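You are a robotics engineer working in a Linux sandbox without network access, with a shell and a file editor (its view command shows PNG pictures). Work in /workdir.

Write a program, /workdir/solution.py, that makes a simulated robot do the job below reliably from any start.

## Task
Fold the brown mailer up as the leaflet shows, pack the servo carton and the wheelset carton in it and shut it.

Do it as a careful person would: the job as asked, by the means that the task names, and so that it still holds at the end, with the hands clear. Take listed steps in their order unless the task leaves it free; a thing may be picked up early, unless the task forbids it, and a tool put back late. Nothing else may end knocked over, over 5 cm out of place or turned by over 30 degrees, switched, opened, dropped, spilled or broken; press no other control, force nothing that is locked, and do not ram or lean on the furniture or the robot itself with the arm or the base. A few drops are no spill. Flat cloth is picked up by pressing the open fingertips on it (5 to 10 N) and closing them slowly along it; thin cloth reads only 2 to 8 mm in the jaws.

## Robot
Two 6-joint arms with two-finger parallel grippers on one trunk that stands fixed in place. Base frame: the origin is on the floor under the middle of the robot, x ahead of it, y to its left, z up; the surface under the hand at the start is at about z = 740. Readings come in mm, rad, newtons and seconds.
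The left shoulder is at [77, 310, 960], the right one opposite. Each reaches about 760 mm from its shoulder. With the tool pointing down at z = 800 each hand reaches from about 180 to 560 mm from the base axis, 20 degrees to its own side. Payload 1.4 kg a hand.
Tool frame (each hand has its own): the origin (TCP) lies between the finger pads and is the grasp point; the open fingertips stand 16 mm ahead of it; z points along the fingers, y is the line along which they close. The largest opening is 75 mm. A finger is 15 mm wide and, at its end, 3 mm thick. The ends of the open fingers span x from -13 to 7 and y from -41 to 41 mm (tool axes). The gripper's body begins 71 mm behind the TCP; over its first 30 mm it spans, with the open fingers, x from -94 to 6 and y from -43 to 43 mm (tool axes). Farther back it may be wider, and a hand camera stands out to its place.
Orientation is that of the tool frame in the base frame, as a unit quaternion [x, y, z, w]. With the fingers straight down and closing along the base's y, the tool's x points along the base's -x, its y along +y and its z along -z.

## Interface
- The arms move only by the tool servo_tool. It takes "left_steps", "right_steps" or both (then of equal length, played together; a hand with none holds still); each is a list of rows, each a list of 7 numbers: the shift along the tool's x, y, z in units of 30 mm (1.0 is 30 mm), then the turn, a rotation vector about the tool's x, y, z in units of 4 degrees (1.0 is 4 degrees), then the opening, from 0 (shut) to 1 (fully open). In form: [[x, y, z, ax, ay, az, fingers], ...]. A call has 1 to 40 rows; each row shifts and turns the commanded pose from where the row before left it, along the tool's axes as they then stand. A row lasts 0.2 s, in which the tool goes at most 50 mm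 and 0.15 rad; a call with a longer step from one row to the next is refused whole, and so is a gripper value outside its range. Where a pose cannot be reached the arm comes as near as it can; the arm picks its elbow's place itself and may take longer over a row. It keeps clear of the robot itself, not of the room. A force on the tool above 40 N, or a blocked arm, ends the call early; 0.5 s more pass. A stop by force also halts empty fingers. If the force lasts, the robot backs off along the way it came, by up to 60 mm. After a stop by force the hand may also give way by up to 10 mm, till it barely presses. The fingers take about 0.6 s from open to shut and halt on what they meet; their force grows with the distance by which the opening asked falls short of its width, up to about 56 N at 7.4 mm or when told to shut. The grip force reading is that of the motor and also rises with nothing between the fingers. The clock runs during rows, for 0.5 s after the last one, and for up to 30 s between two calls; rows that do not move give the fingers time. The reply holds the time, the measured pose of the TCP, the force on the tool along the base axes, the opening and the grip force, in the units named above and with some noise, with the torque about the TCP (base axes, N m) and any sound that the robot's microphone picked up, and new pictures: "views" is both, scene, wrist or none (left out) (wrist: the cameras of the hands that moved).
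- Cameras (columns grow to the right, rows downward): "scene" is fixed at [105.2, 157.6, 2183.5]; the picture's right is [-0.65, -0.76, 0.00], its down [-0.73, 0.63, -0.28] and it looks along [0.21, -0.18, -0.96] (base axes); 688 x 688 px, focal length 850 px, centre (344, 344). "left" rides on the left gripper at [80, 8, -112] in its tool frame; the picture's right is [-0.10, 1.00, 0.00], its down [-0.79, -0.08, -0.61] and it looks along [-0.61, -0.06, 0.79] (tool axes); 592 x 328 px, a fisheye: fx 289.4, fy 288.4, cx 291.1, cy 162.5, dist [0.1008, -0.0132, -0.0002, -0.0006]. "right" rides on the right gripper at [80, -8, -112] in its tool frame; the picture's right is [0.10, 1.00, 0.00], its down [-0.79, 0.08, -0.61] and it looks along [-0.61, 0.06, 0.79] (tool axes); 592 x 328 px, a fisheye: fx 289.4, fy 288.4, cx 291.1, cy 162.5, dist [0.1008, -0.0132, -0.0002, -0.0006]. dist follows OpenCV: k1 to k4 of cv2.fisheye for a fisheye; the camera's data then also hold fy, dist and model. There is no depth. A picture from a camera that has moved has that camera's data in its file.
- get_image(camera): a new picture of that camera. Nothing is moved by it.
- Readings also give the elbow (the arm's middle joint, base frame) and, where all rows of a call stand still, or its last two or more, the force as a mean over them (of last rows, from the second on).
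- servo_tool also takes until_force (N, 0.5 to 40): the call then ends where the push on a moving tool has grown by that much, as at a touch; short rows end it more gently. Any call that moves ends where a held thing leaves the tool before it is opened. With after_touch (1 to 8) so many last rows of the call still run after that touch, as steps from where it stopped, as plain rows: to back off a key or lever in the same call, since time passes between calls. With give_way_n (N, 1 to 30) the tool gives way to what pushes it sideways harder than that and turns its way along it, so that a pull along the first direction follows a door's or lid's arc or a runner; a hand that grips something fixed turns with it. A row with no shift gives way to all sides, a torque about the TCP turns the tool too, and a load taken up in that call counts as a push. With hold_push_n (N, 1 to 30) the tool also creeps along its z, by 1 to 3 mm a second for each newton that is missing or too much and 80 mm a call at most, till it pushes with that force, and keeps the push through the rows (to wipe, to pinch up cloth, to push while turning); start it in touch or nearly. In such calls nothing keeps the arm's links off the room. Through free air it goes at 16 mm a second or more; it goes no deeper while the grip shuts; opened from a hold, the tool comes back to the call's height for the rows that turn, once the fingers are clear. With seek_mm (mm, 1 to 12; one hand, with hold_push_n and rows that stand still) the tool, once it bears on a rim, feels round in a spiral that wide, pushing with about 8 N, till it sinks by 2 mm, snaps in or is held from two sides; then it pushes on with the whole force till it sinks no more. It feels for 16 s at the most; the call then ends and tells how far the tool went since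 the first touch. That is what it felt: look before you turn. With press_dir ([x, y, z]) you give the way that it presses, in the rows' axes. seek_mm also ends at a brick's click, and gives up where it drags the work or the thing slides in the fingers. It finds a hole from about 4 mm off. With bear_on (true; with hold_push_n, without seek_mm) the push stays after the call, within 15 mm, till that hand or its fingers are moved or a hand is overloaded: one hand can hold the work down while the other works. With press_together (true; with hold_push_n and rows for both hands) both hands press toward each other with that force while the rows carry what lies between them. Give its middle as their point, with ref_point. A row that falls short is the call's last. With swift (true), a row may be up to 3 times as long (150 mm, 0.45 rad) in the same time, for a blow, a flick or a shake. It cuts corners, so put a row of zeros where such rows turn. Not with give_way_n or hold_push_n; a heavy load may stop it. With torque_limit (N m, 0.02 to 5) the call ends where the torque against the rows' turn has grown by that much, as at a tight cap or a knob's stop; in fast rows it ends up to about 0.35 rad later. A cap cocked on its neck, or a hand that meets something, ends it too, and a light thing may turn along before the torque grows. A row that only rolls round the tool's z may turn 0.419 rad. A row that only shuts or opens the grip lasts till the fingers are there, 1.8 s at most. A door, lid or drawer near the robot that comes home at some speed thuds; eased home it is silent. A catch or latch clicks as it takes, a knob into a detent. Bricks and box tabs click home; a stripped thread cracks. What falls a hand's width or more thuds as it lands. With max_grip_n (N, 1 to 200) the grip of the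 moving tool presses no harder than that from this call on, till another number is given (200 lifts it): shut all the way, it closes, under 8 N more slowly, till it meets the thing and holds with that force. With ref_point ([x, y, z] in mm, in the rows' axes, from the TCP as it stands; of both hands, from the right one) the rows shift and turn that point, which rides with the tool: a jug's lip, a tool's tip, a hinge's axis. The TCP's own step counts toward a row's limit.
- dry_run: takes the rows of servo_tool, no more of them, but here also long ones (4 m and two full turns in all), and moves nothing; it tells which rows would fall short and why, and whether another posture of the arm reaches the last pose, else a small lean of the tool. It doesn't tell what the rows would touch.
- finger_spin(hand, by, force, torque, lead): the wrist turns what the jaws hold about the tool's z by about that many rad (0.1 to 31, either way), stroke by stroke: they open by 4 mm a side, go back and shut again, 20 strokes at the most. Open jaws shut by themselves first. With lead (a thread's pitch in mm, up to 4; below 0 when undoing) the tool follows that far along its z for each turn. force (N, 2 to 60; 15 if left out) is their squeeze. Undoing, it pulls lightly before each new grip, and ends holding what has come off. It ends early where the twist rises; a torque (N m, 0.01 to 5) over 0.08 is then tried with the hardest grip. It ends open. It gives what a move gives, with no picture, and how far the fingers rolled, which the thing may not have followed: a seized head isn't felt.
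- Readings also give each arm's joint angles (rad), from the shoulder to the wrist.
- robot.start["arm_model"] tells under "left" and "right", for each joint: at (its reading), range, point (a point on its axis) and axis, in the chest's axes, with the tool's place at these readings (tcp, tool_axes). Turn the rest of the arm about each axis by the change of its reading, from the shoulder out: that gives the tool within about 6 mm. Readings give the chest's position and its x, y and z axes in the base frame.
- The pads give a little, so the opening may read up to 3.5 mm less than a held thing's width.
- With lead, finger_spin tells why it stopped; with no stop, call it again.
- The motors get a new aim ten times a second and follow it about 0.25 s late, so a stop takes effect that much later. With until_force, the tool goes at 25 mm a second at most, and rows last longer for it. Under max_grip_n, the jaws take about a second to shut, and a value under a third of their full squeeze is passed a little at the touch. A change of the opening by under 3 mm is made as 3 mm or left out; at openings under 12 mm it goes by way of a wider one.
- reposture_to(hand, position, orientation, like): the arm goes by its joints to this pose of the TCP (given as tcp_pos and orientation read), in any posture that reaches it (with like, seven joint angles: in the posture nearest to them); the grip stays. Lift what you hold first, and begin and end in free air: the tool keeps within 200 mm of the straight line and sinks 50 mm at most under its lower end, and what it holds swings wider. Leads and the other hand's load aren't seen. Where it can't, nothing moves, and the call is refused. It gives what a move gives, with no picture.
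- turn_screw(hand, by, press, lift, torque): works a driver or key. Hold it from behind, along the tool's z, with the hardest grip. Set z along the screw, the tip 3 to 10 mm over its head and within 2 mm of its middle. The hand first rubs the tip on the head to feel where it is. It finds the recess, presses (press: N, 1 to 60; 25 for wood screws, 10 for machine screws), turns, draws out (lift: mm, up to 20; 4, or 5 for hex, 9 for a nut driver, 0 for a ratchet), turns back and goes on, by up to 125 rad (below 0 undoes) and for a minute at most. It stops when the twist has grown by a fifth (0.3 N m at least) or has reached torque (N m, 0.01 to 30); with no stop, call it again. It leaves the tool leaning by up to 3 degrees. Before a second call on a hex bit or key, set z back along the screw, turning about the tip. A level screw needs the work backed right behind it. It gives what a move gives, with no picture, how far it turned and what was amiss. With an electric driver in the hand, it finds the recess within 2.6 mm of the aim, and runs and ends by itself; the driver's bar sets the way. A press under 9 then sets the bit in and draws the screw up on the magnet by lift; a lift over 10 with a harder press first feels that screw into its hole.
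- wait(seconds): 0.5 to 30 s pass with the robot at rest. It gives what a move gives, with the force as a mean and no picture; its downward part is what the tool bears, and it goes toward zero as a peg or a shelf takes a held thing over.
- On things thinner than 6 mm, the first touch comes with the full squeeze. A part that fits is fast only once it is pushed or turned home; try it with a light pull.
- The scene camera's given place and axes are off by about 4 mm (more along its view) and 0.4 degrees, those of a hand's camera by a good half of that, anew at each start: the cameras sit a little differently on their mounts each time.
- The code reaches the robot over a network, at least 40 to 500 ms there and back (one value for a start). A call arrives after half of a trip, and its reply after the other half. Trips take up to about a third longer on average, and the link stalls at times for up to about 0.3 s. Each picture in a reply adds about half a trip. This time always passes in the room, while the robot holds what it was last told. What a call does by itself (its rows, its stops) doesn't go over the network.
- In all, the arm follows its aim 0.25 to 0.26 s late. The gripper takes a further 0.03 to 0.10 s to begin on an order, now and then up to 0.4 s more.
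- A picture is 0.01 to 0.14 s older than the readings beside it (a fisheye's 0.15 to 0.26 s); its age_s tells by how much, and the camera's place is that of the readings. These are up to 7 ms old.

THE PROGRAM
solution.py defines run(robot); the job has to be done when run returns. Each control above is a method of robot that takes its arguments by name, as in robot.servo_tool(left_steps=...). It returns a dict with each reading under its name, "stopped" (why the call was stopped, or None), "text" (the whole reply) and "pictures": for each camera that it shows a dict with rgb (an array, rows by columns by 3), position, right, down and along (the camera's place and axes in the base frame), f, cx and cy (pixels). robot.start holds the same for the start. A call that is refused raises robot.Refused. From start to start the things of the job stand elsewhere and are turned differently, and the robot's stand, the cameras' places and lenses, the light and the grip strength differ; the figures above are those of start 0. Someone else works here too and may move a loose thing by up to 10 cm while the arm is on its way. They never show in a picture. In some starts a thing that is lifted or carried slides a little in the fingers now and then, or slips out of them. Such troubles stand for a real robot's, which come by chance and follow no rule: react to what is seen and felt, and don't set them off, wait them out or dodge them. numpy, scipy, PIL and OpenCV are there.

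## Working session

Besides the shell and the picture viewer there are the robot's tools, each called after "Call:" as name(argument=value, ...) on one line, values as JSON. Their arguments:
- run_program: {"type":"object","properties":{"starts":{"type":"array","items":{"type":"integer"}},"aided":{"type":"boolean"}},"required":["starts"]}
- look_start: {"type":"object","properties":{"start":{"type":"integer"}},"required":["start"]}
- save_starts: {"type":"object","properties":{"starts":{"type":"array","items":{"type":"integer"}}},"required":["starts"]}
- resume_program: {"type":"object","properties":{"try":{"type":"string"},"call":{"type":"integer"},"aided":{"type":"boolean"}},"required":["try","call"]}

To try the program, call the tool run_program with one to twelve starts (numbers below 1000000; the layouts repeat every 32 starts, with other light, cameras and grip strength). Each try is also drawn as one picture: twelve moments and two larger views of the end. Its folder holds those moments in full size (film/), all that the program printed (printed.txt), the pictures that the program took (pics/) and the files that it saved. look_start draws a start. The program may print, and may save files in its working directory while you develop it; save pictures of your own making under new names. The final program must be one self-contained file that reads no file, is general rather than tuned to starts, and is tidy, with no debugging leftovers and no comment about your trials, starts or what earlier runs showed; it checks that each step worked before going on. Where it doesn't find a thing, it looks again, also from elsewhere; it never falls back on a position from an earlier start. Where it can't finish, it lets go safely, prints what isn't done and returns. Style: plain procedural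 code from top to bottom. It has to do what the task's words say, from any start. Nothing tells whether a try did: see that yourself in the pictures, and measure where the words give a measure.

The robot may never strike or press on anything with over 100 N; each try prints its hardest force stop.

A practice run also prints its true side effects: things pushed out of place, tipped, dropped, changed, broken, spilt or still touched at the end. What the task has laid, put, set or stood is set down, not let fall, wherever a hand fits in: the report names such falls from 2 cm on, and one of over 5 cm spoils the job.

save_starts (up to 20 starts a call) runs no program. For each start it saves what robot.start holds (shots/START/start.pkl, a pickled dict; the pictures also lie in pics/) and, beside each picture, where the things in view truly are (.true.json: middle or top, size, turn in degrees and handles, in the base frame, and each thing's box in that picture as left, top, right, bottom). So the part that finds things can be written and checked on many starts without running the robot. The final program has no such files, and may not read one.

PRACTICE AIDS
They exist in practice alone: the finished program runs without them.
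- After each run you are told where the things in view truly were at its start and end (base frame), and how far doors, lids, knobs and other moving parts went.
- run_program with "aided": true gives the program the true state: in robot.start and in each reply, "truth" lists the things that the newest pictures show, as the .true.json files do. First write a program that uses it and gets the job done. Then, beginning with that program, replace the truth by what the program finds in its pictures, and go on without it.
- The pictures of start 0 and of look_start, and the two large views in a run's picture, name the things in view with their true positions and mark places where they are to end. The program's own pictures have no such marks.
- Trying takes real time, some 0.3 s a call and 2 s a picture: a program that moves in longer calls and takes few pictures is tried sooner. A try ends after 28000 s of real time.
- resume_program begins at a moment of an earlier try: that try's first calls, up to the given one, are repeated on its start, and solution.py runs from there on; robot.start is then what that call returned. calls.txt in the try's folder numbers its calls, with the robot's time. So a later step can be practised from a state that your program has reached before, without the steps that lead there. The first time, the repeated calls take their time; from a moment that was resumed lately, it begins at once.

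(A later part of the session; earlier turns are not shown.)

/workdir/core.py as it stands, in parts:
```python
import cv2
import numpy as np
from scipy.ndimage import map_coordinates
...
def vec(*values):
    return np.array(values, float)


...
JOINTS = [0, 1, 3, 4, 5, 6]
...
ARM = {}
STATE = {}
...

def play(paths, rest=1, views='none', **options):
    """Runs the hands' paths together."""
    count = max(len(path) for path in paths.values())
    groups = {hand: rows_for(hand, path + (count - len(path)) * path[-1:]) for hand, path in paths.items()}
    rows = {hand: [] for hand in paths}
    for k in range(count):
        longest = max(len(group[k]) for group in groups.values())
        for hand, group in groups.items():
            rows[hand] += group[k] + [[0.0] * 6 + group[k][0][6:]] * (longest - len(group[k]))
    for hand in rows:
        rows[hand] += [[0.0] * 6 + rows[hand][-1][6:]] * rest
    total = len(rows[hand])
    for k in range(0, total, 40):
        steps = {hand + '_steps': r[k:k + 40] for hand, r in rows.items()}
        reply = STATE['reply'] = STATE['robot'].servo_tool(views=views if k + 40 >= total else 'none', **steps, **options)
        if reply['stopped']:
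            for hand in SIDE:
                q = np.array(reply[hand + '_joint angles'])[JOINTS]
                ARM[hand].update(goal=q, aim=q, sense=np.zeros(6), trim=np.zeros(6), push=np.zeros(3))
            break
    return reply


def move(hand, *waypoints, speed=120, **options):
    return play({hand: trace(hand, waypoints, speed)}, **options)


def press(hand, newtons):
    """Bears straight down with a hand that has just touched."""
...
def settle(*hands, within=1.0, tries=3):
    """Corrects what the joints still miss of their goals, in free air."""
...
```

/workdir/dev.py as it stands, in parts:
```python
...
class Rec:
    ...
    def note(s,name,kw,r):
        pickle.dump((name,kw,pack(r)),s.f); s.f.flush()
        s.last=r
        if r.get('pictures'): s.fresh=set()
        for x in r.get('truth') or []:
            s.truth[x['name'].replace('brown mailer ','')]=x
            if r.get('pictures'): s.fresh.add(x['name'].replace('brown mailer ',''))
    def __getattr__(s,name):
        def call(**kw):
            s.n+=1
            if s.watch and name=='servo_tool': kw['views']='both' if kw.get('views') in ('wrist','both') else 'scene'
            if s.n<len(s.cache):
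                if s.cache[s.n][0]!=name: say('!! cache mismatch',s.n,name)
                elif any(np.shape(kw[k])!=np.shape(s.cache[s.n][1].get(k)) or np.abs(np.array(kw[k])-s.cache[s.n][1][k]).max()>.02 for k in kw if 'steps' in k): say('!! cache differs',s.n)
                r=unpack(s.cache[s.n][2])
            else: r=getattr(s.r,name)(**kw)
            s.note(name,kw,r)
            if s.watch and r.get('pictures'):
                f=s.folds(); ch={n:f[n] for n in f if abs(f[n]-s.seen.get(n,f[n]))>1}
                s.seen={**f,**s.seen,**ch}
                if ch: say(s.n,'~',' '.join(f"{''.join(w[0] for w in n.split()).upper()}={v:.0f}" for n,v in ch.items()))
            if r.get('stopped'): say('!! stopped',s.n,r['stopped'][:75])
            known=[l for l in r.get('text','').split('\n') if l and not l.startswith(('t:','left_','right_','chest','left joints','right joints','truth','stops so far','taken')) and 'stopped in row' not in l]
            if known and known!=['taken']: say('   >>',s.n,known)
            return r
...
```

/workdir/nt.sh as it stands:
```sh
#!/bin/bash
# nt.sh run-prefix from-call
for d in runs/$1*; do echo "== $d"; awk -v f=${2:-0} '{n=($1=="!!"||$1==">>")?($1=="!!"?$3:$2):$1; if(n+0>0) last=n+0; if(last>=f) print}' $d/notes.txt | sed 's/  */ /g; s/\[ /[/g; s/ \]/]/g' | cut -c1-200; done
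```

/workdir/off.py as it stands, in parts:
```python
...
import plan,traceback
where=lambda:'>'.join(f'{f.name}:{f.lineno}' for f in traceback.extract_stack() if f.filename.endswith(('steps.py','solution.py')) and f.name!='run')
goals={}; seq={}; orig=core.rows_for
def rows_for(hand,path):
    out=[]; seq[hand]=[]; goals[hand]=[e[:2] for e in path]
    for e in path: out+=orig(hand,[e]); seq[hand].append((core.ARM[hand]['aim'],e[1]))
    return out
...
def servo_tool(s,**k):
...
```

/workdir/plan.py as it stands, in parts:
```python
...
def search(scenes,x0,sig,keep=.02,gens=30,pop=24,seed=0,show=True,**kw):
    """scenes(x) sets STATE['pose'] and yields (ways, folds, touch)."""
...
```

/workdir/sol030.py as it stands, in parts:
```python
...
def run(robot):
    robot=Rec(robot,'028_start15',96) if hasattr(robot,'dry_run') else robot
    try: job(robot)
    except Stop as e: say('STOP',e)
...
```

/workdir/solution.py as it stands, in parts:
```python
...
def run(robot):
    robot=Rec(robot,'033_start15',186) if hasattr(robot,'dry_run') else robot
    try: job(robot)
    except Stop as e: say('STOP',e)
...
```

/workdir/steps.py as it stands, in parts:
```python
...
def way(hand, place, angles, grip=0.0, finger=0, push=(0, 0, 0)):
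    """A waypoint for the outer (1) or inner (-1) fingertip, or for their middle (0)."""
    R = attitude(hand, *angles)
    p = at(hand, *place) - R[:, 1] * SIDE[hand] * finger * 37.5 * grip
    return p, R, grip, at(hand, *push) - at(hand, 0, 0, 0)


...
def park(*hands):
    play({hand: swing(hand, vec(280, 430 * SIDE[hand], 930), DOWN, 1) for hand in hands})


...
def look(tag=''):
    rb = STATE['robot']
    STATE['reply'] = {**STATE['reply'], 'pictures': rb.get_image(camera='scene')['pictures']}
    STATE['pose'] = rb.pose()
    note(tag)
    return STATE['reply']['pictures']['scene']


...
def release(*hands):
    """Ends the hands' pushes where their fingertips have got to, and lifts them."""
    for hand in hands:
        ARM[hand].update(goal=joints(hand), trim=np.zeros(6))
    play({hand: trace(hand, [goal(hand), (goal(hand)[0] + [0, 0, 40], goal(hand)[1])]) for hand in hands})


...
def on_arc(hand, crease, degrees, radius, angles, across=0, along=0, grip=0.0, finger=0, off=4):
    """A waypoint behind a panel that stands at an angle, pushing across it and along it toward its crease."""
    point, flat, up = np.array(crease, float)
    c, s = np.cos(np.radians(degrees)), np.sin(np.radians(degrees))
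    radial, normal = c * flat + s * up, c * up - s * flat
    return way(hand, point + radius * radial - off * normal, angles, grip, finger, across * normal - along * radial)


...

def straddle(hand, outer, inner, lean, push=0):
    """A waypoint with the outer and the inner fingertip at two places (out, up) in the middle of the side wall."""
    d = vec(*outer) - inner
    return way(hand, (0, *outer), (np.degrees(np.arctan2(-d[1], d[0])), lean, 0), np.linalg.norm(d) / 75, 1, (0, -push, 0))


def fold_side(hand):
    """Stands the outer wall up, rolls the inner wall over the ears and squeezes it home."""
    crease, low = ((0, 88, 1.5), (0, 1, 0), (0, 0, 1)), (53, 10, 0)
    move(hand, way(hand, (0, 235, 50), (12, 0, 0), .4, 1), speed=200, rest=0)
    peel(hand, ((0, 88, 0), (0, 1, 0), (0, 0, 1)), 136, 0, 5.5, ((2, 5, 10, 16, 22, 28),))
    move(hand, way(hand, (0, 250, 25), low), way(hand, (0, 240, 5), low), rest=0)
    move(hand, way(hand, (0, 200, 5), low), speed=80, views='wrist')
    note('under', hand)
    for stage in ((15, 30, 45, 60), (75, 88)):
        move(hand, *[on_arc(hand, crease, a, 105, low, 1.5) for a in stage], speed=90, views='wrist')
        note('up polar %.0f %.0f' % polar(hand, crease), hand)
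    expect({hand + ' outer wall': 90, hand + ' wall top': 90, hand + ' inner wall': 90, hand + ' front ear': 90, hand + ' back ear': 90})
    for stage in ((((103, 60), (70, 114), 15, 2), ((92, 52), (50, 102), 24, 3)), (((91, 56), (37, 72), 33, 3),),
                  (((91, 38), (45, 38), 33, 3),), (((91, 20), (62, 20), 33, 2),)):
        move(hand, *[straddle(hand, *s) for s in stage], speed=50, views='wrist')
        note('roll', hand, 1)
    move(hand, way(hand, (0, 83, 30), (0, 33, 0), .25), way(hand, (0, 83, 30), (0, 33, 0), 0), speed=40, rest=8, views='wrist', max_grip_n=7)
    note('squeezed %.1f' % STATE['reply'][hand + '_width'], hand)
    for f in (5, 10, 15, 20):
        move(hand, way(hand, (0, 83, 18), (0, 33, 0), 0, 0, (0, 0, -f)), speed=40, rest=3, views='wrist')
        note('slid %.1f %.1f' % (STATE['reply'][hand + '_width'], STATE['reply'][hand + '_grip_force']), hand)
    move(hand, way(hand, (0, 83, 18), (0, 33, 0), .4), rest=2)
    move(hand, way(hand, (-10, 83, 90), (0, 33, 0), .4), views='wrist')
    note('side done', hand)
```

Call:
resume_program(try="033_start15", call=186, aided=true)

```text
start 15: the program ran to its end; ended at 446 s after 22 calls; force stops 0; side effects: none; picture: runs/034_start15/film.png
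truly, at the start (base frame, mm): brown mailer middle [466.0, -48.0, 741.0], turned -102.0 degrees; servo carton middle [497.0, 254.0, 750.0], turned 159.0 degrees; brown mailer inside top [470.0, -49.0, 743.0], turned -102.0 degrees; wheelset carton middle [537.0, -374.0, 749.0], turned 172.0 degrees; brown mailer left front ear middle [407.0, 76.0, 741.0], turned to -0.0 degrees (shut 90.0, open 0.0); brown mailer front wall middle [382.0, -30.0, 741.0], turned to 0.0 degrees (shut 90.0, open 0.0); brown mailer left outer wall middle [492.0, 70.0, 741.0], turned to -0.0 degrees (shut 90.0, open 0.0); brown mailer left wall top middle [500.0, 105.0, 741.0], turned to 0.0 degrees (shut 90.0, open 0.0); brown mailer left inner wall middle [508.0, 139.0, 741.0], turned to 0.0 degrees (shut 90.0, open 0.0); brown mailer right front ear middle [360.0, -136.0, 741.0], turned to -0.0 degrees (shut 90.0, open 0.0); brown mailer left back ear middle [573.0, 40.0, 741.0], turned to 0.0 degrees (shut 90.0, open 0.0); brown mailer back wall middle [551.0, -67.0, 741.0], turned to -0.0 degrees (shut 90.0, open 0.0); brown mailer right outer wall middle [440.0, -167.0, 741.0], turned to -0.0 degrees (shut 90.0, open 0.0); brown mailer right inner wall middle [425.0, -236.0, 741.0], turned to 0.0 degrees (shut 90.0, open 0.0); brown mailer right wall top middle [433.0, -202.0, 741.0], turned to 0.0 degrees (shut 90.0, open 0.0); brown mailer right back ear middle [526.0, -173.0, 741.0], turned to 0.0 degrees (shut 90.0, open 0.0)
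truly, at the end (base frame, mm): brown mailer middle [424.0, -3.0, 741.0], turned -89.0 degrees; servo carton middle [444.0, 307.0, 750.0], turned 126.0 degrees; wheelset carton middle [537.0, -374.0, 749.0], turned 172.0 degrees; brown mailer right wall top middle [425.0, -88.0, 807.0], turned to 77.2 degrees (shut 90.0, open 0.0); brown mailer right lid wing middle [485.0, -103.0, 859.0], turned to 1.1 degrees (shut 90.0, open 0.0); brown mailer right inner wall middle [425.0, -84.0, 776.0], turned to 102.0 degrees (shut 90.0, open 0.0); brown mailer right outer wall middle [425.0, -91.0, 774.0], turned to 89.7 degrees (shut 90.0, open 0.0); brown mailer right back ear middle [458.0, -87.0, 775.0], turned to 89.5 degrees (shut 90.0, open 0.0); brown mailer left front ear middle [392.0, 88.0, 773.0], turned to 74.3 degrees (shut 90.0, open 0.0); brown mailer front wall middle [370.0, -3.0, 774.0], turned to 88.4 degrees (shut 90.0, open 0.0); brown mailer lid middle [484.0, -2.0, 859.0], turned to 5.9 degrees (shut 90.0, open 0.0); brown mailer left back ear middle [457.0, 89.0, 775.0], turned to 75.4 degrees (shut 90.0, open 0.0); brown mailer left lid wing middle [482.0, 99.0, 859.0], turned to 1.3 degrees (shut 90.0, open 0.0); brown mailer left outer wall middle [423.0, 118.0, 742.0], turned to 0.4 degrees (shut 90.0, open 0.0); brown mailer back wall middle [481.0, -2.0, 774.0], turned to 84.6 degrees (shut 90.0, open 0.0); brown mailer tuck flap middle [483.0, -2.0, 940.0], turned to 0.9 degrees (shut 90.0, open 0.0)
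truly, parts that move: brown mailer left front ear turns from 90 (shut) to 0 (open) degrees: -0 at the start, -0 to 75.1 on the way, 74.3 at the end; brown mailer front wall turns from 90 (shut) to 0 (open) degrees: 0 at the start, 0 to 91.2 on the way, 88.4 at the end; brown mailer left outer wall turns from 90 (shut) to 0 (open) degrees: -0 at the start, -0 to 0.7 on the way, 0.4 at the end; brown mailer left wall top turns from 90 (shut) to 0 (open) degrees: 0 at the start, -0.1 to 0 on the way, -0.1 at the end; brown mailer left inner wall turns from 90 (shut) to 0 (open) degrees: 0 at the start, 0 to 0.1 on the way, 0.1 at the end; brown mailer right front ear turns from 90 (shut) to 0 (open) degrees: -0 at the start, -0 to 91 on the way, 89.5 at the end; brown mailer left back ear turns from 90 (shut) to 0 (open) degrees: 0 at the start, 0 to 85.7 on the way, 75.4 at the end; brown mailer back wall turns from 90 (shut) to 0 (open) degrees: -0 at the start, -0 to 91.2 on the way, 84.6 at the end
```

```bash
cd /workdir && ./nt.sh 034 186
```

```text
== runs/034_start15
186 400 end [420. -4. 3.] 
188 ~ RFE=91
188 410 top r [-17.3 91.1 61.] f [2.3 -1.6 -15.5] [420. -4. 3.] 
190 ~ L=8 LLW=10
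190 415 nudge l [47.3 101.8 94.] f [-0.6 -0.6 0.1] [420. -4. 3.] 
191 ~ LLW=11
191 416 nudge l [45.5 102.2 94.1] f [-1.8 -0.5 0.1] [419. -4. 4.] 
192 418 nudge l [45.1 101.4 94.1] f [-2.8 -0.1 0.2] [419. -4. 4.] 
193 420 top r [-22.9 92.5 55.1] f [0.9 -0.8 -24.] [419. -4. 4.] 
194 ~ BW=91 L=6 LLW=1
194 423 off l [90.1 169. 91.3] f [-1.1 0.9 0.4] [419. -4. 4.] 
201 ~ RIW=102 RWT=77
201 435 pinched 2.7 l [-62.3 59. 45.7] f [1. -0.7 -1.7] [420. -4. 3.] 
202 ~ FW=91 RFE=90
202 437 fw l [-55.6 60.2 45.1] f [0.3 0.4 -2.4] [420. -4. 3.] 
203 439 fw l [-52.2 61.6 44.9] f [4.3 -0.9 -3.7] [422. -3. 2.] 
204 ~ BW=85
204 440 fw l [-46.2 63.8 44.8] f [7.7 -2. -4.7] [425. -3. 1.] 
207 ~ FW=88
208 446 end [424. -3. 1.] 
```

```bash
cd /workdir && cp solution.py sol034.py && python3 - <<'E'
s=open('solution.py').read()
s=s.replace("'033_start15',186","'034_start15',208")
s+='''    move(front,way(front,(-40,200,140),(30,15,20),0),speed=200,rest=0)
    A=(0,0,75)
    move(back,way(back,(-12,76,85),A,0),rest=0); settle(back)
    for f in (4,10,16):
        move(back,way(back,(-12,76,69),A,0,0,(0,0,-f)),speed=50,rest=4,views='wrist'); note('top',back)
    inside, outside = (((54, out, 1.5), (1, 0, 0), (0, 0, 1)) for out in (100, 170))
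    move(front,way(front,(0,200,110),angles,0),on_arc(front, outside, 60, 100, angles), on_arc(front, inside, 65, 100, angles), speed=160, rest=0)
    for f in (1,2):
        move(front,on_arc(front, inside, 95, 100, angles, f), speed=60, views='wrist'); note('nudge',front)
    move(back,way(back,(-12,76,69),A,0,0,(0,0,-24)),speed=50,rest=4,views='wrist'); note('top',back)
    move(front,on_arc(front, inside, 70, 100, angles),on_arc(front, outside, 70, 100, angles), speed=60, views='wrist'); note('off',front)
    release(back); park(back); look('end')
'''
open('solution.py','w').write(s)
s=open('dev.py').read()
s=s.replace("ch={n:f[n] for n in f if abs(f[n]-s.seen.get(n,f[n]))>1}","ch={n:f[n] for n in f if abs(f[n]-s.seen.get(n,f[n]))>1.0}")
open('dev.py','w').write(s)
E
python3 off.py 395,34,-73 | cut -c1-210 | awk '$1>=173'
```

```text
179 HIT job:58 r.arm:TF10@1/2
180 HIT job:58 r.arm:TF10@0/3
181 HIT job:58 r.arm:TF10@0/3
183 HIT job:62 l.fin:LLW0@0/5
184 HIT job:62 l.fin:LLW0@0/1
185 HIT job:63 r.arm:TF10@0/4
186 HIT job:64 l.fin:LLW0@0/10
187 HIT job:65>release:90 r.arm:TF10@0/7
188 HIT job:65>park:39 r.fin:TF0@0/16 r.body:TF0@1/16
t 381.1999999999997
```

Call:
resume_program(try="034_start15", call=208, aided=true)

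```text
start 15: the program ran to its end; ended at 487 s after 16 calls; force stops 0; side effects: none; picture: runs/035_start15/film.png
truly, at the start (base frame, mm): brown mailer middle [466.0, -48.0, 741.0], turned -102.0 degrees; servo carton middle [497.0, 254.0, 750.0], turned 159.0 degrees; brown mailer inside top [470.0, -49.0, 743.0], turned -102.0 degrees; wheelset carton middle [537.0, -374.0, 749.0], turned 172.0 degrees; brown mailer left front ear middle [407.0, 76.0, 741.0], turned to -0.0 degrees (shut 90.0, open 0.0); brown mailer front wall middle [382.0, -30.0, 741.0], turned to 0.0 degrees (shut 90.0, open 0.0); brown mailer left outer wall middle [492.0, 70.0, 741.0], turned to -0.0 degrees (shut 90.0, open 0.0); brown mailer left wall top middle [500.0, 105.0, 741.0], turned to 0.0 degrees (shut 90.0, open 0.0); brown mailer left inner wall middle [508.0, 139.0, 741.0], turned to 0.0 degrees (shut 90.0, open 0.0); brown mailer right front ear middle [360.0, -136.0, 741.0], turned to -0.0 degrees (shut 90.0, open 0.0); brown mailer left back ear middle [573.0, 40.0, 741.0], turned to 0.0 degrees (shut 90.0, open 0.0); brown mailer back wall middle [551.0, -67.0, 741.0], turned to -0.0 degrees (shut 90.0, open 0.0); brown mailer right outer wall middle [440.0, -167.0, 741.0], turned to -0.0 degrees (shut 90.0, open 0.0); brown mailer right inner wall middle [425.0, -236.0, 741.0], turned to 0.0 degrees (shut 90.0, open 0.0); brown mailer right wall top middle [433.0, -202.0, 741.0], turned to 0.0 degrees (shut 90.0, open 0.0); brown mailer right back ear middle [526.0, -173.0, 741.0], turned to 0.0 degrees (shut 90.0, open 0.0)
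truly, at the end (base frame, mm): brown mailer middle [432.0, -25.0, 741.0], turned -71.0 degrees; servo carton middle [444.0, 307.0, 750.0], turned 126.0 degrees; brown mailer inside top [436.0, -23.0, 743.0], turned -71.0 degrees; wheelset carton middle [537.0, -374.0, 749.0], turned 172.0 degrees; brown mailer left lid wing middle [460.0, 92.0, 858.0], turned to 1.3 degrees (shut 90.0, open 0.0); brown mailer left back ear middle [435.0, 73.0, 775.0], turned to 75.4 degrees (shut 90.0, open 0.0); brown mailer left wall top middle [380.0, 123.0, 742.0], turned to -0.1 degrees (shut 90.0, open 0.0); brown mailer left inner wall middle [369.0, 157.0, 742.0], turned to 0.1 degrees (shut 90.0, open 0.0); brown mailer left outer wall middle [392.0, 90.0, 742.0], turned to 0.3 degrees (shut 90.0, open 0.0); brown mailer lid middle [494.0, -3.0, 858.0], turned to 4.2 degrees (shut 90.0, open 0.0); brown mailer back wall middle [487.0, -6.0, 774.0], turned to 82.5 degrees (shut 90.0, open 0.0); brown mailer left front ear middle [371.0, 51.0, 773.0], turned to 74.3 degrees (shut 90.0, open 0.0); brown mailer tuck flap middle [498.0, -2.0, 939.0], turned to 1.0 degrees (shut 90.0, open 0.0); brown mailer front wall middle [380.0, -43.0, 774.0], turned to 87.9 degrees (shut 90.0, open 0.0); brown mailer right lid wing middle [527.0, -99.0, 858.0], turned to 1.1 degrees (shut 90.0, open 0.0); brown mailer right back ear middle [492.0, -94.0, 775.0], turned to 89.5 degrees (shut 90.0, open 0.0)
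truly, parts that move: brown mailer left front ear turns from 90 (shut) to 0 (open) degrees: -0 at the start, -0 to 74.4 on the way, 74.3 at the end; brown mailer front wall turns from 90 (shut) to 0 (open) degrees: 0 at the start, 0 to 91.2 on the way, 87.9 at the end; brown mailer left outer wall turns from 90 (shut) to 0 (open) degrees: -0 at the start, -0 to 0.8 on the way, 0.3 at the end; brown mailer left wall top turns from 90 (shut) to 0 (open) degrees: 0 at the start, -0.1 to 0 on the way, -0.1 at the end; brown mailer left inner wall turns from 90 (shut) to 0 (open) degrees: 0 at the start, 0 to 0.1 on the way, 0.1 at the end; brown mailer right front ear turns from 90 (shut) to 0 (open) degrees: -0 at the start, -0 to 91 on the way, 89.5 at the end; brown mailer left back ear turns from 90 (shut) to 0 (open) degrees: 0 at the start, 0 to 75.5 on the way, 75.4 at the end; brown mailer back wall turns from 90 (shut) to 0 (open) degrees: -0 at the start, -0 to 91.2 on the way, 82.5 at the end
```

```bash
cd /workdir && ./nt.sh 035 208
```

```text
== runs/035_start15
208 446 end [424. -3. 1.] 
214 ~ BW=82 L=7
 >> 214 ['the right forearm leant on something, up to 6 N']
214 463 top r [-1.8 67.6 68.9] f [-0.7 1.1 -2.5] [424. -3. 1.] 
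 >> 215 ['the right forearm leant on something, up to 8 N']
215 465 top r [6.1 60.5 63.9] f [-1.9 1.8 -4.2] [424. -3. 1.] 
216 ~ L=5
!! stopped 216 stopped in row 7 (right hand): the arm was blocked (forearm on something ou
 >> 216 ['the right forearm leant on something, up to 11 N']
216 467 top r [18.3 53.1 59.5] f [0. -0. 0.] [425. -3. 1.] 
218 ~ LLW=4
218 472 nudge l [43.6 101.1 94.6] f [-0.4 -0.5 -0.3] [431. -24. 18.] 
219 474 nudge l [42.5 100.3 94.] f [-1.6 -0. -0.1] [431. -24. 19.] 
220 ~ LLW=6
!! stopped 220 stopped in row 16 (right hand): the arm was blocked (forearm on something o
 >> 220 ['the right forearm leant on something, up to 14 N']
220 478 top r [18. 51.8 57.6] f [0. -0. 0.] [431. -24. 19.] 
221 ~ LLW=1
221 481 off l [91.1 170.1 94.1] f [-0.2 -0. -0.1] [431. -24. 19.] 
224 486 end [432. -25. 19.] 
```

```bash
cd /workdir && python3 - <<'E'
s=open('solution.py').read()
s=s.replace("A=(0,0,75)","A=(25,0,-80); move(back,way(back,(-20,90,120),(10,25,0),0),way(back,(-20,80,110),A,0),rest=0)").replace("(-12,76,","(-5,83,").replace("release(back); park(back); look('end')","release(back); move(back,way(back,(-40,200,140),(30,15,20),0),speed=200); look('end')")
open('solution.py','w').write(s)
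E
python3 off.py 395,34,-73 | cut -c1-210 | awk '$1>=173'
```

```text
181 HIT job:62 l.fin:LLW0@0/5
182 HIT job:62 l.fin:LLW0@0/1
184 HIT job:64 l.fin:LLW0@0/10
t 382.19999999999976
```

Call:
resume_program(try="034_start15", call=208, aided=true)

```text
start 15: the program ran to its end; ended at 489 s after 17 calls; force stops 0; side effects: none; picture: runs/036_start15/film.png
truly, at the start (base frame, mm): brown mailer middle [466.0, -48.0, 741.0], turned -102.0 degrees; servo carton middle [497.0, 254.0, 750.0], turned 159.0 degrees; brown mailer inside top [470.0, -49.0, 743.0], turned -102.0 degrees; wheelset carton middle [537.0, -374.0, 749.0], turned 172.0 degrees; brown mailer left front ear middle [407.0, 76.0, 741.0], turned to -0.0 degrees (shut 90.0, open 0.0); brown mailer front wall middle [382.0, -30.0, 741.0], turned to 0.0 degrees (shut 90.0, open 0.0); brown mailer left outer wall middle [492.0, 70.0, 741.0], turned to -0.0 degrees (shut 90.0, open 0.0); brown mailer left wall top middle [500.0, 105.0, 741.0], turned to 0.0 degrees (shut 90.0, open 0.0); brown mailer left inner wall middle [508.0, 139.0, 741.0], turned to 0.0 degrees (shut 90.0, open 0.0); brown mailer right front ear middle [360.0, -136.0, 741.0], turned to -0.0 degrees (shut 90.0, open 0.0); brown mailer left back ear middle [573.0, 40.0, 741.0], turned to 0.0 degrees (shut 90.0, open 0.0); brown mailer back wall middle [551.0, -67.0, 741.0], turned to -0.0 degrees (shut 90.0, open 0.0); brown mailer right outer wall middle [440.0, -167.0, 741.0], turned to -0.0 degrees (shut 90.0, open 0.0); brown mailer right inner wall middle [425.0, -236.0, 741.0], turned to 0.0 degrees (shut 90.0, open 0.0); brown mailer right wall top middle [433.0, -202.0, 741.0], turned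 to 0.0 degrees (shut 90.0, open 0.0); brown mailer right back ear middle [526.0, -173.0, 741.0], turned to 0.0 degrees (shut 90.0, open 0.0)
truly, at the end (base frame, mm): brown mailer middle [424.0, -2.0, 741.0], turned -89.0 degrees; servo carton middle [444.0, 307.0, 750.0], turned 126.0 degrees; brown mailer inside top [428.0, -2.0, 743.0], turned -89.0 degrees; wheelset carton middle [537.0, -374.0, 749.0], turned 172.0 degrees; brown mailer left lid wing middle [468.0, 100.0, 858.0], turned to 1.3 degrees (shut 90.0, open 0.0); brown mailer left back ear middle [453.0, 90.0, 772.0], turned to 75.4 degrees (shut 90.0, open 0.0); brown mailer left inner wall middle [421.0, 190.0, 742.0], turned to 0.1 degrees (shut 90.0, open 0.0); brown mailer left wall top middle [421.0, 155.0, 742.0], turned to -0.1 degrees (shut 90.0, open 0.0); brown mailer right lid wing middle [471.0, -102.0, 859.0], turned to 1.1 degrees (shut 90.0, open 0.0); brown mailer left outer wall middle [422.0, 119.0, 742.0], turned to 0.3 degrees (shut 90.0, open 0.0); brown mailer right wall top middle [426.0, -87.0, 807.0], turned to 88.2 degrees (shut 90.0, open 0.0); brown mailer left front ear middle [391.0, 89.0, 773.0], turned to 74.3 degrees (shut 90.0, open 0.0); brown mailer right front ear middle [394.0, -87.0, 773.0], turned to 89.5 degrees (shut 90.0, open 0.0); brown mailer right outer wall middle [426.0, -90.0, 774.0], turned to 89.6 degrees (shut 90.0, open 0.0); brown mailer right inner wall middle [425.0, -83.0, 775.0], turned to 91.1 degrees (shut 90.0, open 0.0); brown mailer lid middle [470.0, -1.0, 859.0], turned to 6.0 degrees (shut 90.0, open 0.0)
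truly, parts that move: brown mailer left front ear turns from 90 (shut) to 0 (open) degrees: -0 at the start, -0 to 74.3 on the way, 74.3 at the end; brown mailer front wall turns from 90 (shut) to 0 (open) degrees: 0 at the start, 0 to 88.4 on the way, 88.3 at the end; brown mailer left outer wall turns from 90 (shut) to 0 (open) degrees: -0 at the start, -0 to 0.4 on the way, 0.3 at the end; brown mailer left wall top turns from 90 (shut) to 0 (open) degrees: 0 at the start, -0.1 to 0 on the way, -0.1 at the end; brown mailer left inner wall turns from 90 (shut) to 0 (open) degrees: 0 at the start, 0 to 0.1 on the way, 0.1 at the end; brown mailer right front ear turns from 90 (shut) to 0 (open) degrees: -0 at the start, -0 to 90 on the way, 89.5 at the end; brown mailer left back ear turns from 90 (shut) to 0 (open) degrees: 0 at the start, 0 to 75.4 on the way, 75.4 at the end; brown mailer back wall turns from 90 (shut) to 0 (open) degrees: -0 at the start, -0 to 91.2 on the way, 91.2 at the end
```

```bash
cd /workdir && ./nt.sh 036 208
```

```text
== runs/036_start15
208 446 end [424. -3. 1.] 
215 ~ BW=87 RIW=98 RWT=82
 >> 215 ['heard: click, click']
215 467 top r [-15.5 84.5 66.9] f [1.6 -0.3 -4.4] [425. -2. 1.] 
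216 ~ RWT=84
216 469 top r [-16.8 85.2 65.1] f [1. 0.2 -9.4] [425. -2. 1.] 
217 ~ RIW=92 RWT=88
217 472 top r [-20. 85.5 62.7] f [0.4 0.8 -14.] [425. -2. 1.] 
219 ~ L=7 LLW=12
219 477 nudge l [48.8 101.7 94.7] f [-1.4 0. 0.3] [425. -2. 1.] 
220 478 nudge l [48. 101.6 94.5] f [-2.4 -0. 0.1] [425. -2. 1.] 
221 480 top r [-23.9 88.5 56.] f [-1.2 1.8 -19.4] [425. -2. 1.] 
222 ~ BW=91 RIW=91 RWT=89 L=6 LLW=1
222 483 off l [91.1 170.4 91.1] f [-1.1 0.3 0.1] [425. -2. 1.] 
223 ~ RWT=88
225 489 end [424. -2. 1.] 
```

```bash
cd /workdir && cp steps.py steps036.py && python3 - <<'E'
s=open('core.py').read()
a=s.index('def play('); b=s.index('def move(')
s=s[:a]+'''def play(paths, rest=1, views='none', **options):
    """Runs the hands' paths together."""
    count = max(len(path) for path in paths.values())
    groups = {hand: rows_for(hand, path + (count - len(path)) * path[-1:]) for hand, path in paths.items()}
    rows, goals = {hand: [] for hand in paths}, []
    for k in range(count):
        longest = max(len(group[k]) for group in groups.values())
        goals += [k] * longest
        for hand, group in groups.items():
            rows[hand] += group[k] + [[0.0] * 6 + group[k][0][6:]] * (longest - len(group[k]))
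    for hand in rows:
        rows[hand] += [[0.0] * 6 + rows[hand][-1][6:]] * rest
    total = len(rows[hand])
    for k in range(0, total, 40):
        steps = {hand + '_steps': r[k:k + 40] for hand, r in rows.items()}
        reply = STATE['reply'] = STATE['robot'].servo_tool(views=views if k + 40 >= total else 'none', **steps, **options)
        stop = re.search(r'row (\\d+) \\((left|right) hand', reply['stopped'] or '')
        if stop:
            hand, done = stop[2], goals[min(k + int(stop[1]), len(goals) - 1)]
            q = np.array(reply[hand + '_joint angles'])[JOINTS]
            ARM[hand].update(goal=q, aim=q, trim=np.zeros(6), push=np.zeros(3))
            if 'left the tool' in reply['stopped'] and len(paths) == 1:
                return play({hand: paths[hand][done:]}, rest, views, **options)
            break
    return reply


'''+s[b:]
s=s.replace('import cv2\n','import re\n\nimport cv2\n',1)
open('core.py','w').write(s)
s=open('steps.py').read()
a=s.index("def straddle"); b=s.index("def fold_side")
s=s[:a]+'''def straddle(hand, outer, inner, lean, push=0, down=0):
    """A waypoint with the outer and the inner fingertip at two places (out, up) in the middle of the side wall."""
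    d = vec(*outer) - inner
    return way(hand, (0, *outer), (np.degrees(np.arctan2(-d[1], d[0])), lean, 0), np.linalg.norm(d) / 75, 1, (0, -push, -down))


'''+s[b:]
a=s.index("    for stage in ((((103, 60)")
s=s[:a]+'''    for stage in ((((103, 60), (70, 114), 15, 2), ((92, 52), (50, 102), 24, 3)), (((91, 56), (45, 80), 33, 3, 2),),
                  (((91, 56), (68, 76), 33, 2, 4),), (((91, 54), (69, 69), 33, 2, 12),), (((91, 48), (70, 58), 33, 2, 14),),
                  (((91, 30), (73, 32), 33, 2, 12),), (((91, 10), (76, 10), 33, 2, 12),), (((91, 6), (80, 6), 33, 1, 12),)):
        move(hand, *[straddle(hand, *s) for s in stage], speed=50, views='wrist', max_grip_n=200)
        note('roll %.0f %.0f' % (STATE['reply'][hand + '_width'], STATE['reply'][hand + '_grip_force']), hand, 1)
    move(hand, way(hand, (0, 85, 14), (0, 33, 0), .4), rest=2)
    move(hand, way(hand, (-10, 85, 90), (0, 33, 0), .4), views='wrist')
    note('side done', hand)
'''
open('steps.py','w').write(s)
s=open('sol030.py').read()
s=s.replace("'028_start15',96","'030_start15',144")
open('solution.py','w').write(s)
s=open('dev.py').read()
s=s.replace("r['stopped'][:75]","r['stopped'][:110]")
open('dev.py','w').write(s)
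E
python3 off.py 395,34,-73 | cut -c1-210 | awk '$1>=112'
```

```text
120 HIT job:29>fold_side:332 r.fin:RIW1@4/5
121 HIT job:29>fold_side:332 r.fin:RIW2@0/3 r.fin:ROW2@1/3
122 HIT job:29>fold_side:332 r.fin:RFE2@0/1 r.fin:ROW0@0/1 r.fin:RWT0@0/1 r.fin:RIW0@0/1
123 HIT job:29>fold_side:334 r.fin:RIW2@0/3
t 255.60000000000005
```

Call:
resume_program(try="030_start15", call=144, aided=true)

```text
start 15: the program ran to its end; ended at 336 s after 12 calls; force stops 0; side effects: swap box front is still touched; picture: runs/037_start15/film.png
truly, at the start (base frame, mm): brown mailer middle [466.0, -48.0, 741.0], turned -102.0 degrees; servo carton middle [497.0, 254.0, 750.0], turned 159.0 degrees; brown mailer inside top [470.0, -49.0, 743.0], turned -102.0 degrees; wheelset carton middle [537.0, -374.0, 749.0], turned 172.0 degrees; brown mailer left front ear middle [407.0, 76.0, 741.0], turned to -0.0 degrees (shut 90.0, open 0.0); brown mailer front wall middle [382.0, -30.0, 741.0], turned to 0.0 degrees (shut 90.0, open 0.0); brown mailer left outer wall middle [492.0, 70.0, 741.0], turned to -0.0 degrees (shut 90.0, open 0.0); brown mailer left wall top middle [500.0, 105.0, 741.0], turned to 0.0 degrees (shut 90.0, open 0.0); brown mailer left inner wall middle [508.0, 139.0, 741.0], turned to 0.0 degrees (shut 90.0, open 0.0); brown mailer right front ear middle [360.0, -136.0, 741.0], turned to -0.0 degrees (shut 90.0, open 0.0); brown mailer left back ear middle [573.0, 40.0, 741.0], turned to 0.0 degrees (shut 90.0, open 0.0); brown mailer back wall middle [551.0, -67.0, 741.0], turned to -0.0 degrees (shut 90.0, open 0.0); brown mailer right outer wall middle [440.0, -167.0, 741.0], turned to -0.0 degrees (shut 90.0, open 0.0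); brown mailer right inner wall middle [425.0, -236.0, 741.0], turned to 0.0 degrees (shut 90.0, open 0.0); brown mailer right wall top middle [433.0, -202.0, 741.0], turned to 0.0 degrees (shut 90.0, open 0.0); brown mailer right back ear middle [526.0, -173.0, 741.0], turned to 0.0 degrees (shut 90.0, open 0.0)
truly, at the end (base frame, mm): brown mailer middle [416.0, -7.0, 743.0], turned -91.0 degrees; servo carton middle [444.0, 307.0, 750.0], turned 126.0 degrees; brown mailer inside top [420.0, -7.0, 745.0], turned -91.0 degrees; wheelset carton middle [537.0, -374.0, 749.0], turned 172.0 degrees; brown mailer right inner wall middle [414.0, -107.0, 817.0], turned to 66.7 degrees (shut 90.0, open 0.0); brown mailer left front ear middle [387.0, 83.0, 772.0], turned to 80.1 degrees (shut 90.0, open 0.0); brown mailer front wall middle [362.0, -6.0, 775.0], turned to 90.5 degrees (shut 90.0, open 0.0); brown mailer right wall top middle [413.0, -135.0, 800.0], turned to 35.0 degrees (shut 90.0, open 0.0); brown mailer right front ear middle [384.0, -92.0, 776.0], turned to 86.9 degrees (shut 90.0, open 0.0); brown mailer right outer wall middle [414.0, -115.0, 771.0], turned to 51.1 degrees (shut 90.0, open 0.0); brown mailer right back ear middle [451.0, -97.0, 780.0], turned to 77.6 degrees (shut 90.0, open 0.0); brown mailer right lid wing middle [486.0, -107.0, 861.0], turned to 1.4 degrees (shut 90.0, open 0.0); brown mailer left back ear middle [455.0, 84.0, 776.0], turned to 75.3 degrees (shut 90.0, open 0.0); brown mailer left outer wall middle [418.0, 114.0, 742.0], turned to 1.2 degrees (shut 90.0, open 0.0); brown mailer lid middle [488.0, -6.0, 859.0], turned to 5.0 degrees (shut 90.0, open 0.0); brown mailer back wall middle [476.0, -7.0, 775.0],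 turned to 78.7 degrees (shut 90.0, open 0.0)
truly, parts that move: brown mailer left front ear turns from 90 (shut) to 0 (open) degrees: -0 at the start, -0 to 80.1 on the way, 80.1 at the end; brown mailer front wall turns from 90 (shut) to 0 (open) degrees: 0 at the start, 0 to 91.3 on the way, 90.5 at the end; brown mailer left outer wall turns from 90 (shut) to 0 (open) degrees: -0 at the start, -0 to 1.2 on the way, 1.2 at the end; brown mailer left wall top turns from 90 (shut) to 0 (open) degrees: 0 at the start, -0.1 to 0 on the way, -0.1 at the end; brown mailer left inner wall turns from 90 (shut) to 0 (open) degrees: 0 at the start, 0 to 0 on the way, 0 at the end; brown mailer right front ear turns from 90 (shut) to 0 (open) degrees: -0 at the start, -0 to 90.1 on the way, 86.9 at the end; brown mailer left back ear turns from 90 (shut) to 0 (open) degrees: 0 at the start, 0 to 75.4 on the way, 75.3 at the end; brown mailer back wall turns from 90 (shut) to 0 (open) degrees: -0 at the start, -0 to 80.5 on the way, 78.7 at the end
```

```bash
cd /workdir && ./nt.sh 037 144
```

```text
== runs/037_start15
144 ~ RFE=88 BW=77 ROW=72 RBE=84
144 313 up polar 88 107 r [-1.1 92.1 108.8] f [0.2 -0.5 -0.4] [417. -1. 0.] 
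145 ~ RFE=90 ROW=90 RIW=16 RWT=30 RBE=91
145 319 roll 64 0 r [-4.8 87.7 57.3] f [2.5 -4.9 -2.4] [417. -1. 0.] 
146 ~ RIW=22 RWT=54 RBE=93
146 322 roll 52 0 r [-2.5 86.4 57.8] f [2.7 -4.5 -6.7] [418. 0. 0.] 
147 ~ RIW=17 RWT=58 RBE=92
147 323 roll 30 2 r [-2.7 87.7 56.1] f [0.1 -0.9 -3.2] [418. 0. 0.] 
148 ~ ROW=89 RIW=36 RWT=71
148 325 roll 28 2 r [-5. 90.7 49.2] f [-1.2 -0. -9.1] [418. 0. 0.] 
149 ~ RIW=76 RWT=66
!! stopped 149 stopped in row 4 (right hand): the held thing left the tool; the commanded pose is now the measured one
150 ~ FW=91 RIW=89 RWT=64 RBE=89
150 328 roll 23 2 r [-16.1 91.1 37.1] f [-0.5 0. -10.8] [413. -2. -1.] 
151 ~ RIW=109 RWT=58
151 330 roll 19 6 r [-16.2 89.3 19.4] f [-0.2 0.1 -7.7] [412. -4. -1.] 
152 ~ BW=78 ROW=90 RIW=115
152 332 roll 16 7 r [-14.7 88.7 3.4] f [0.6 -0.6 -9.1] [412. -4. -1.] 
153 ~ RIW=121 RWT=56
153 332 roll 12 13 r [-14.8 88.9 2.9] f [1.3 0.2 -10.8] [412. -4. -1.] 
154 ~ RIW=116 RWT=51
155 ~ LOW=1 RFE=87 ROW=51 RIW=67 RWT=35 RBE=78
155 336 side done r [-12.6 86. 89.7] f [-0.6 0.4 1.8] [416. -7. -1.] 
156 336 side [416. -7. -1.] 
```

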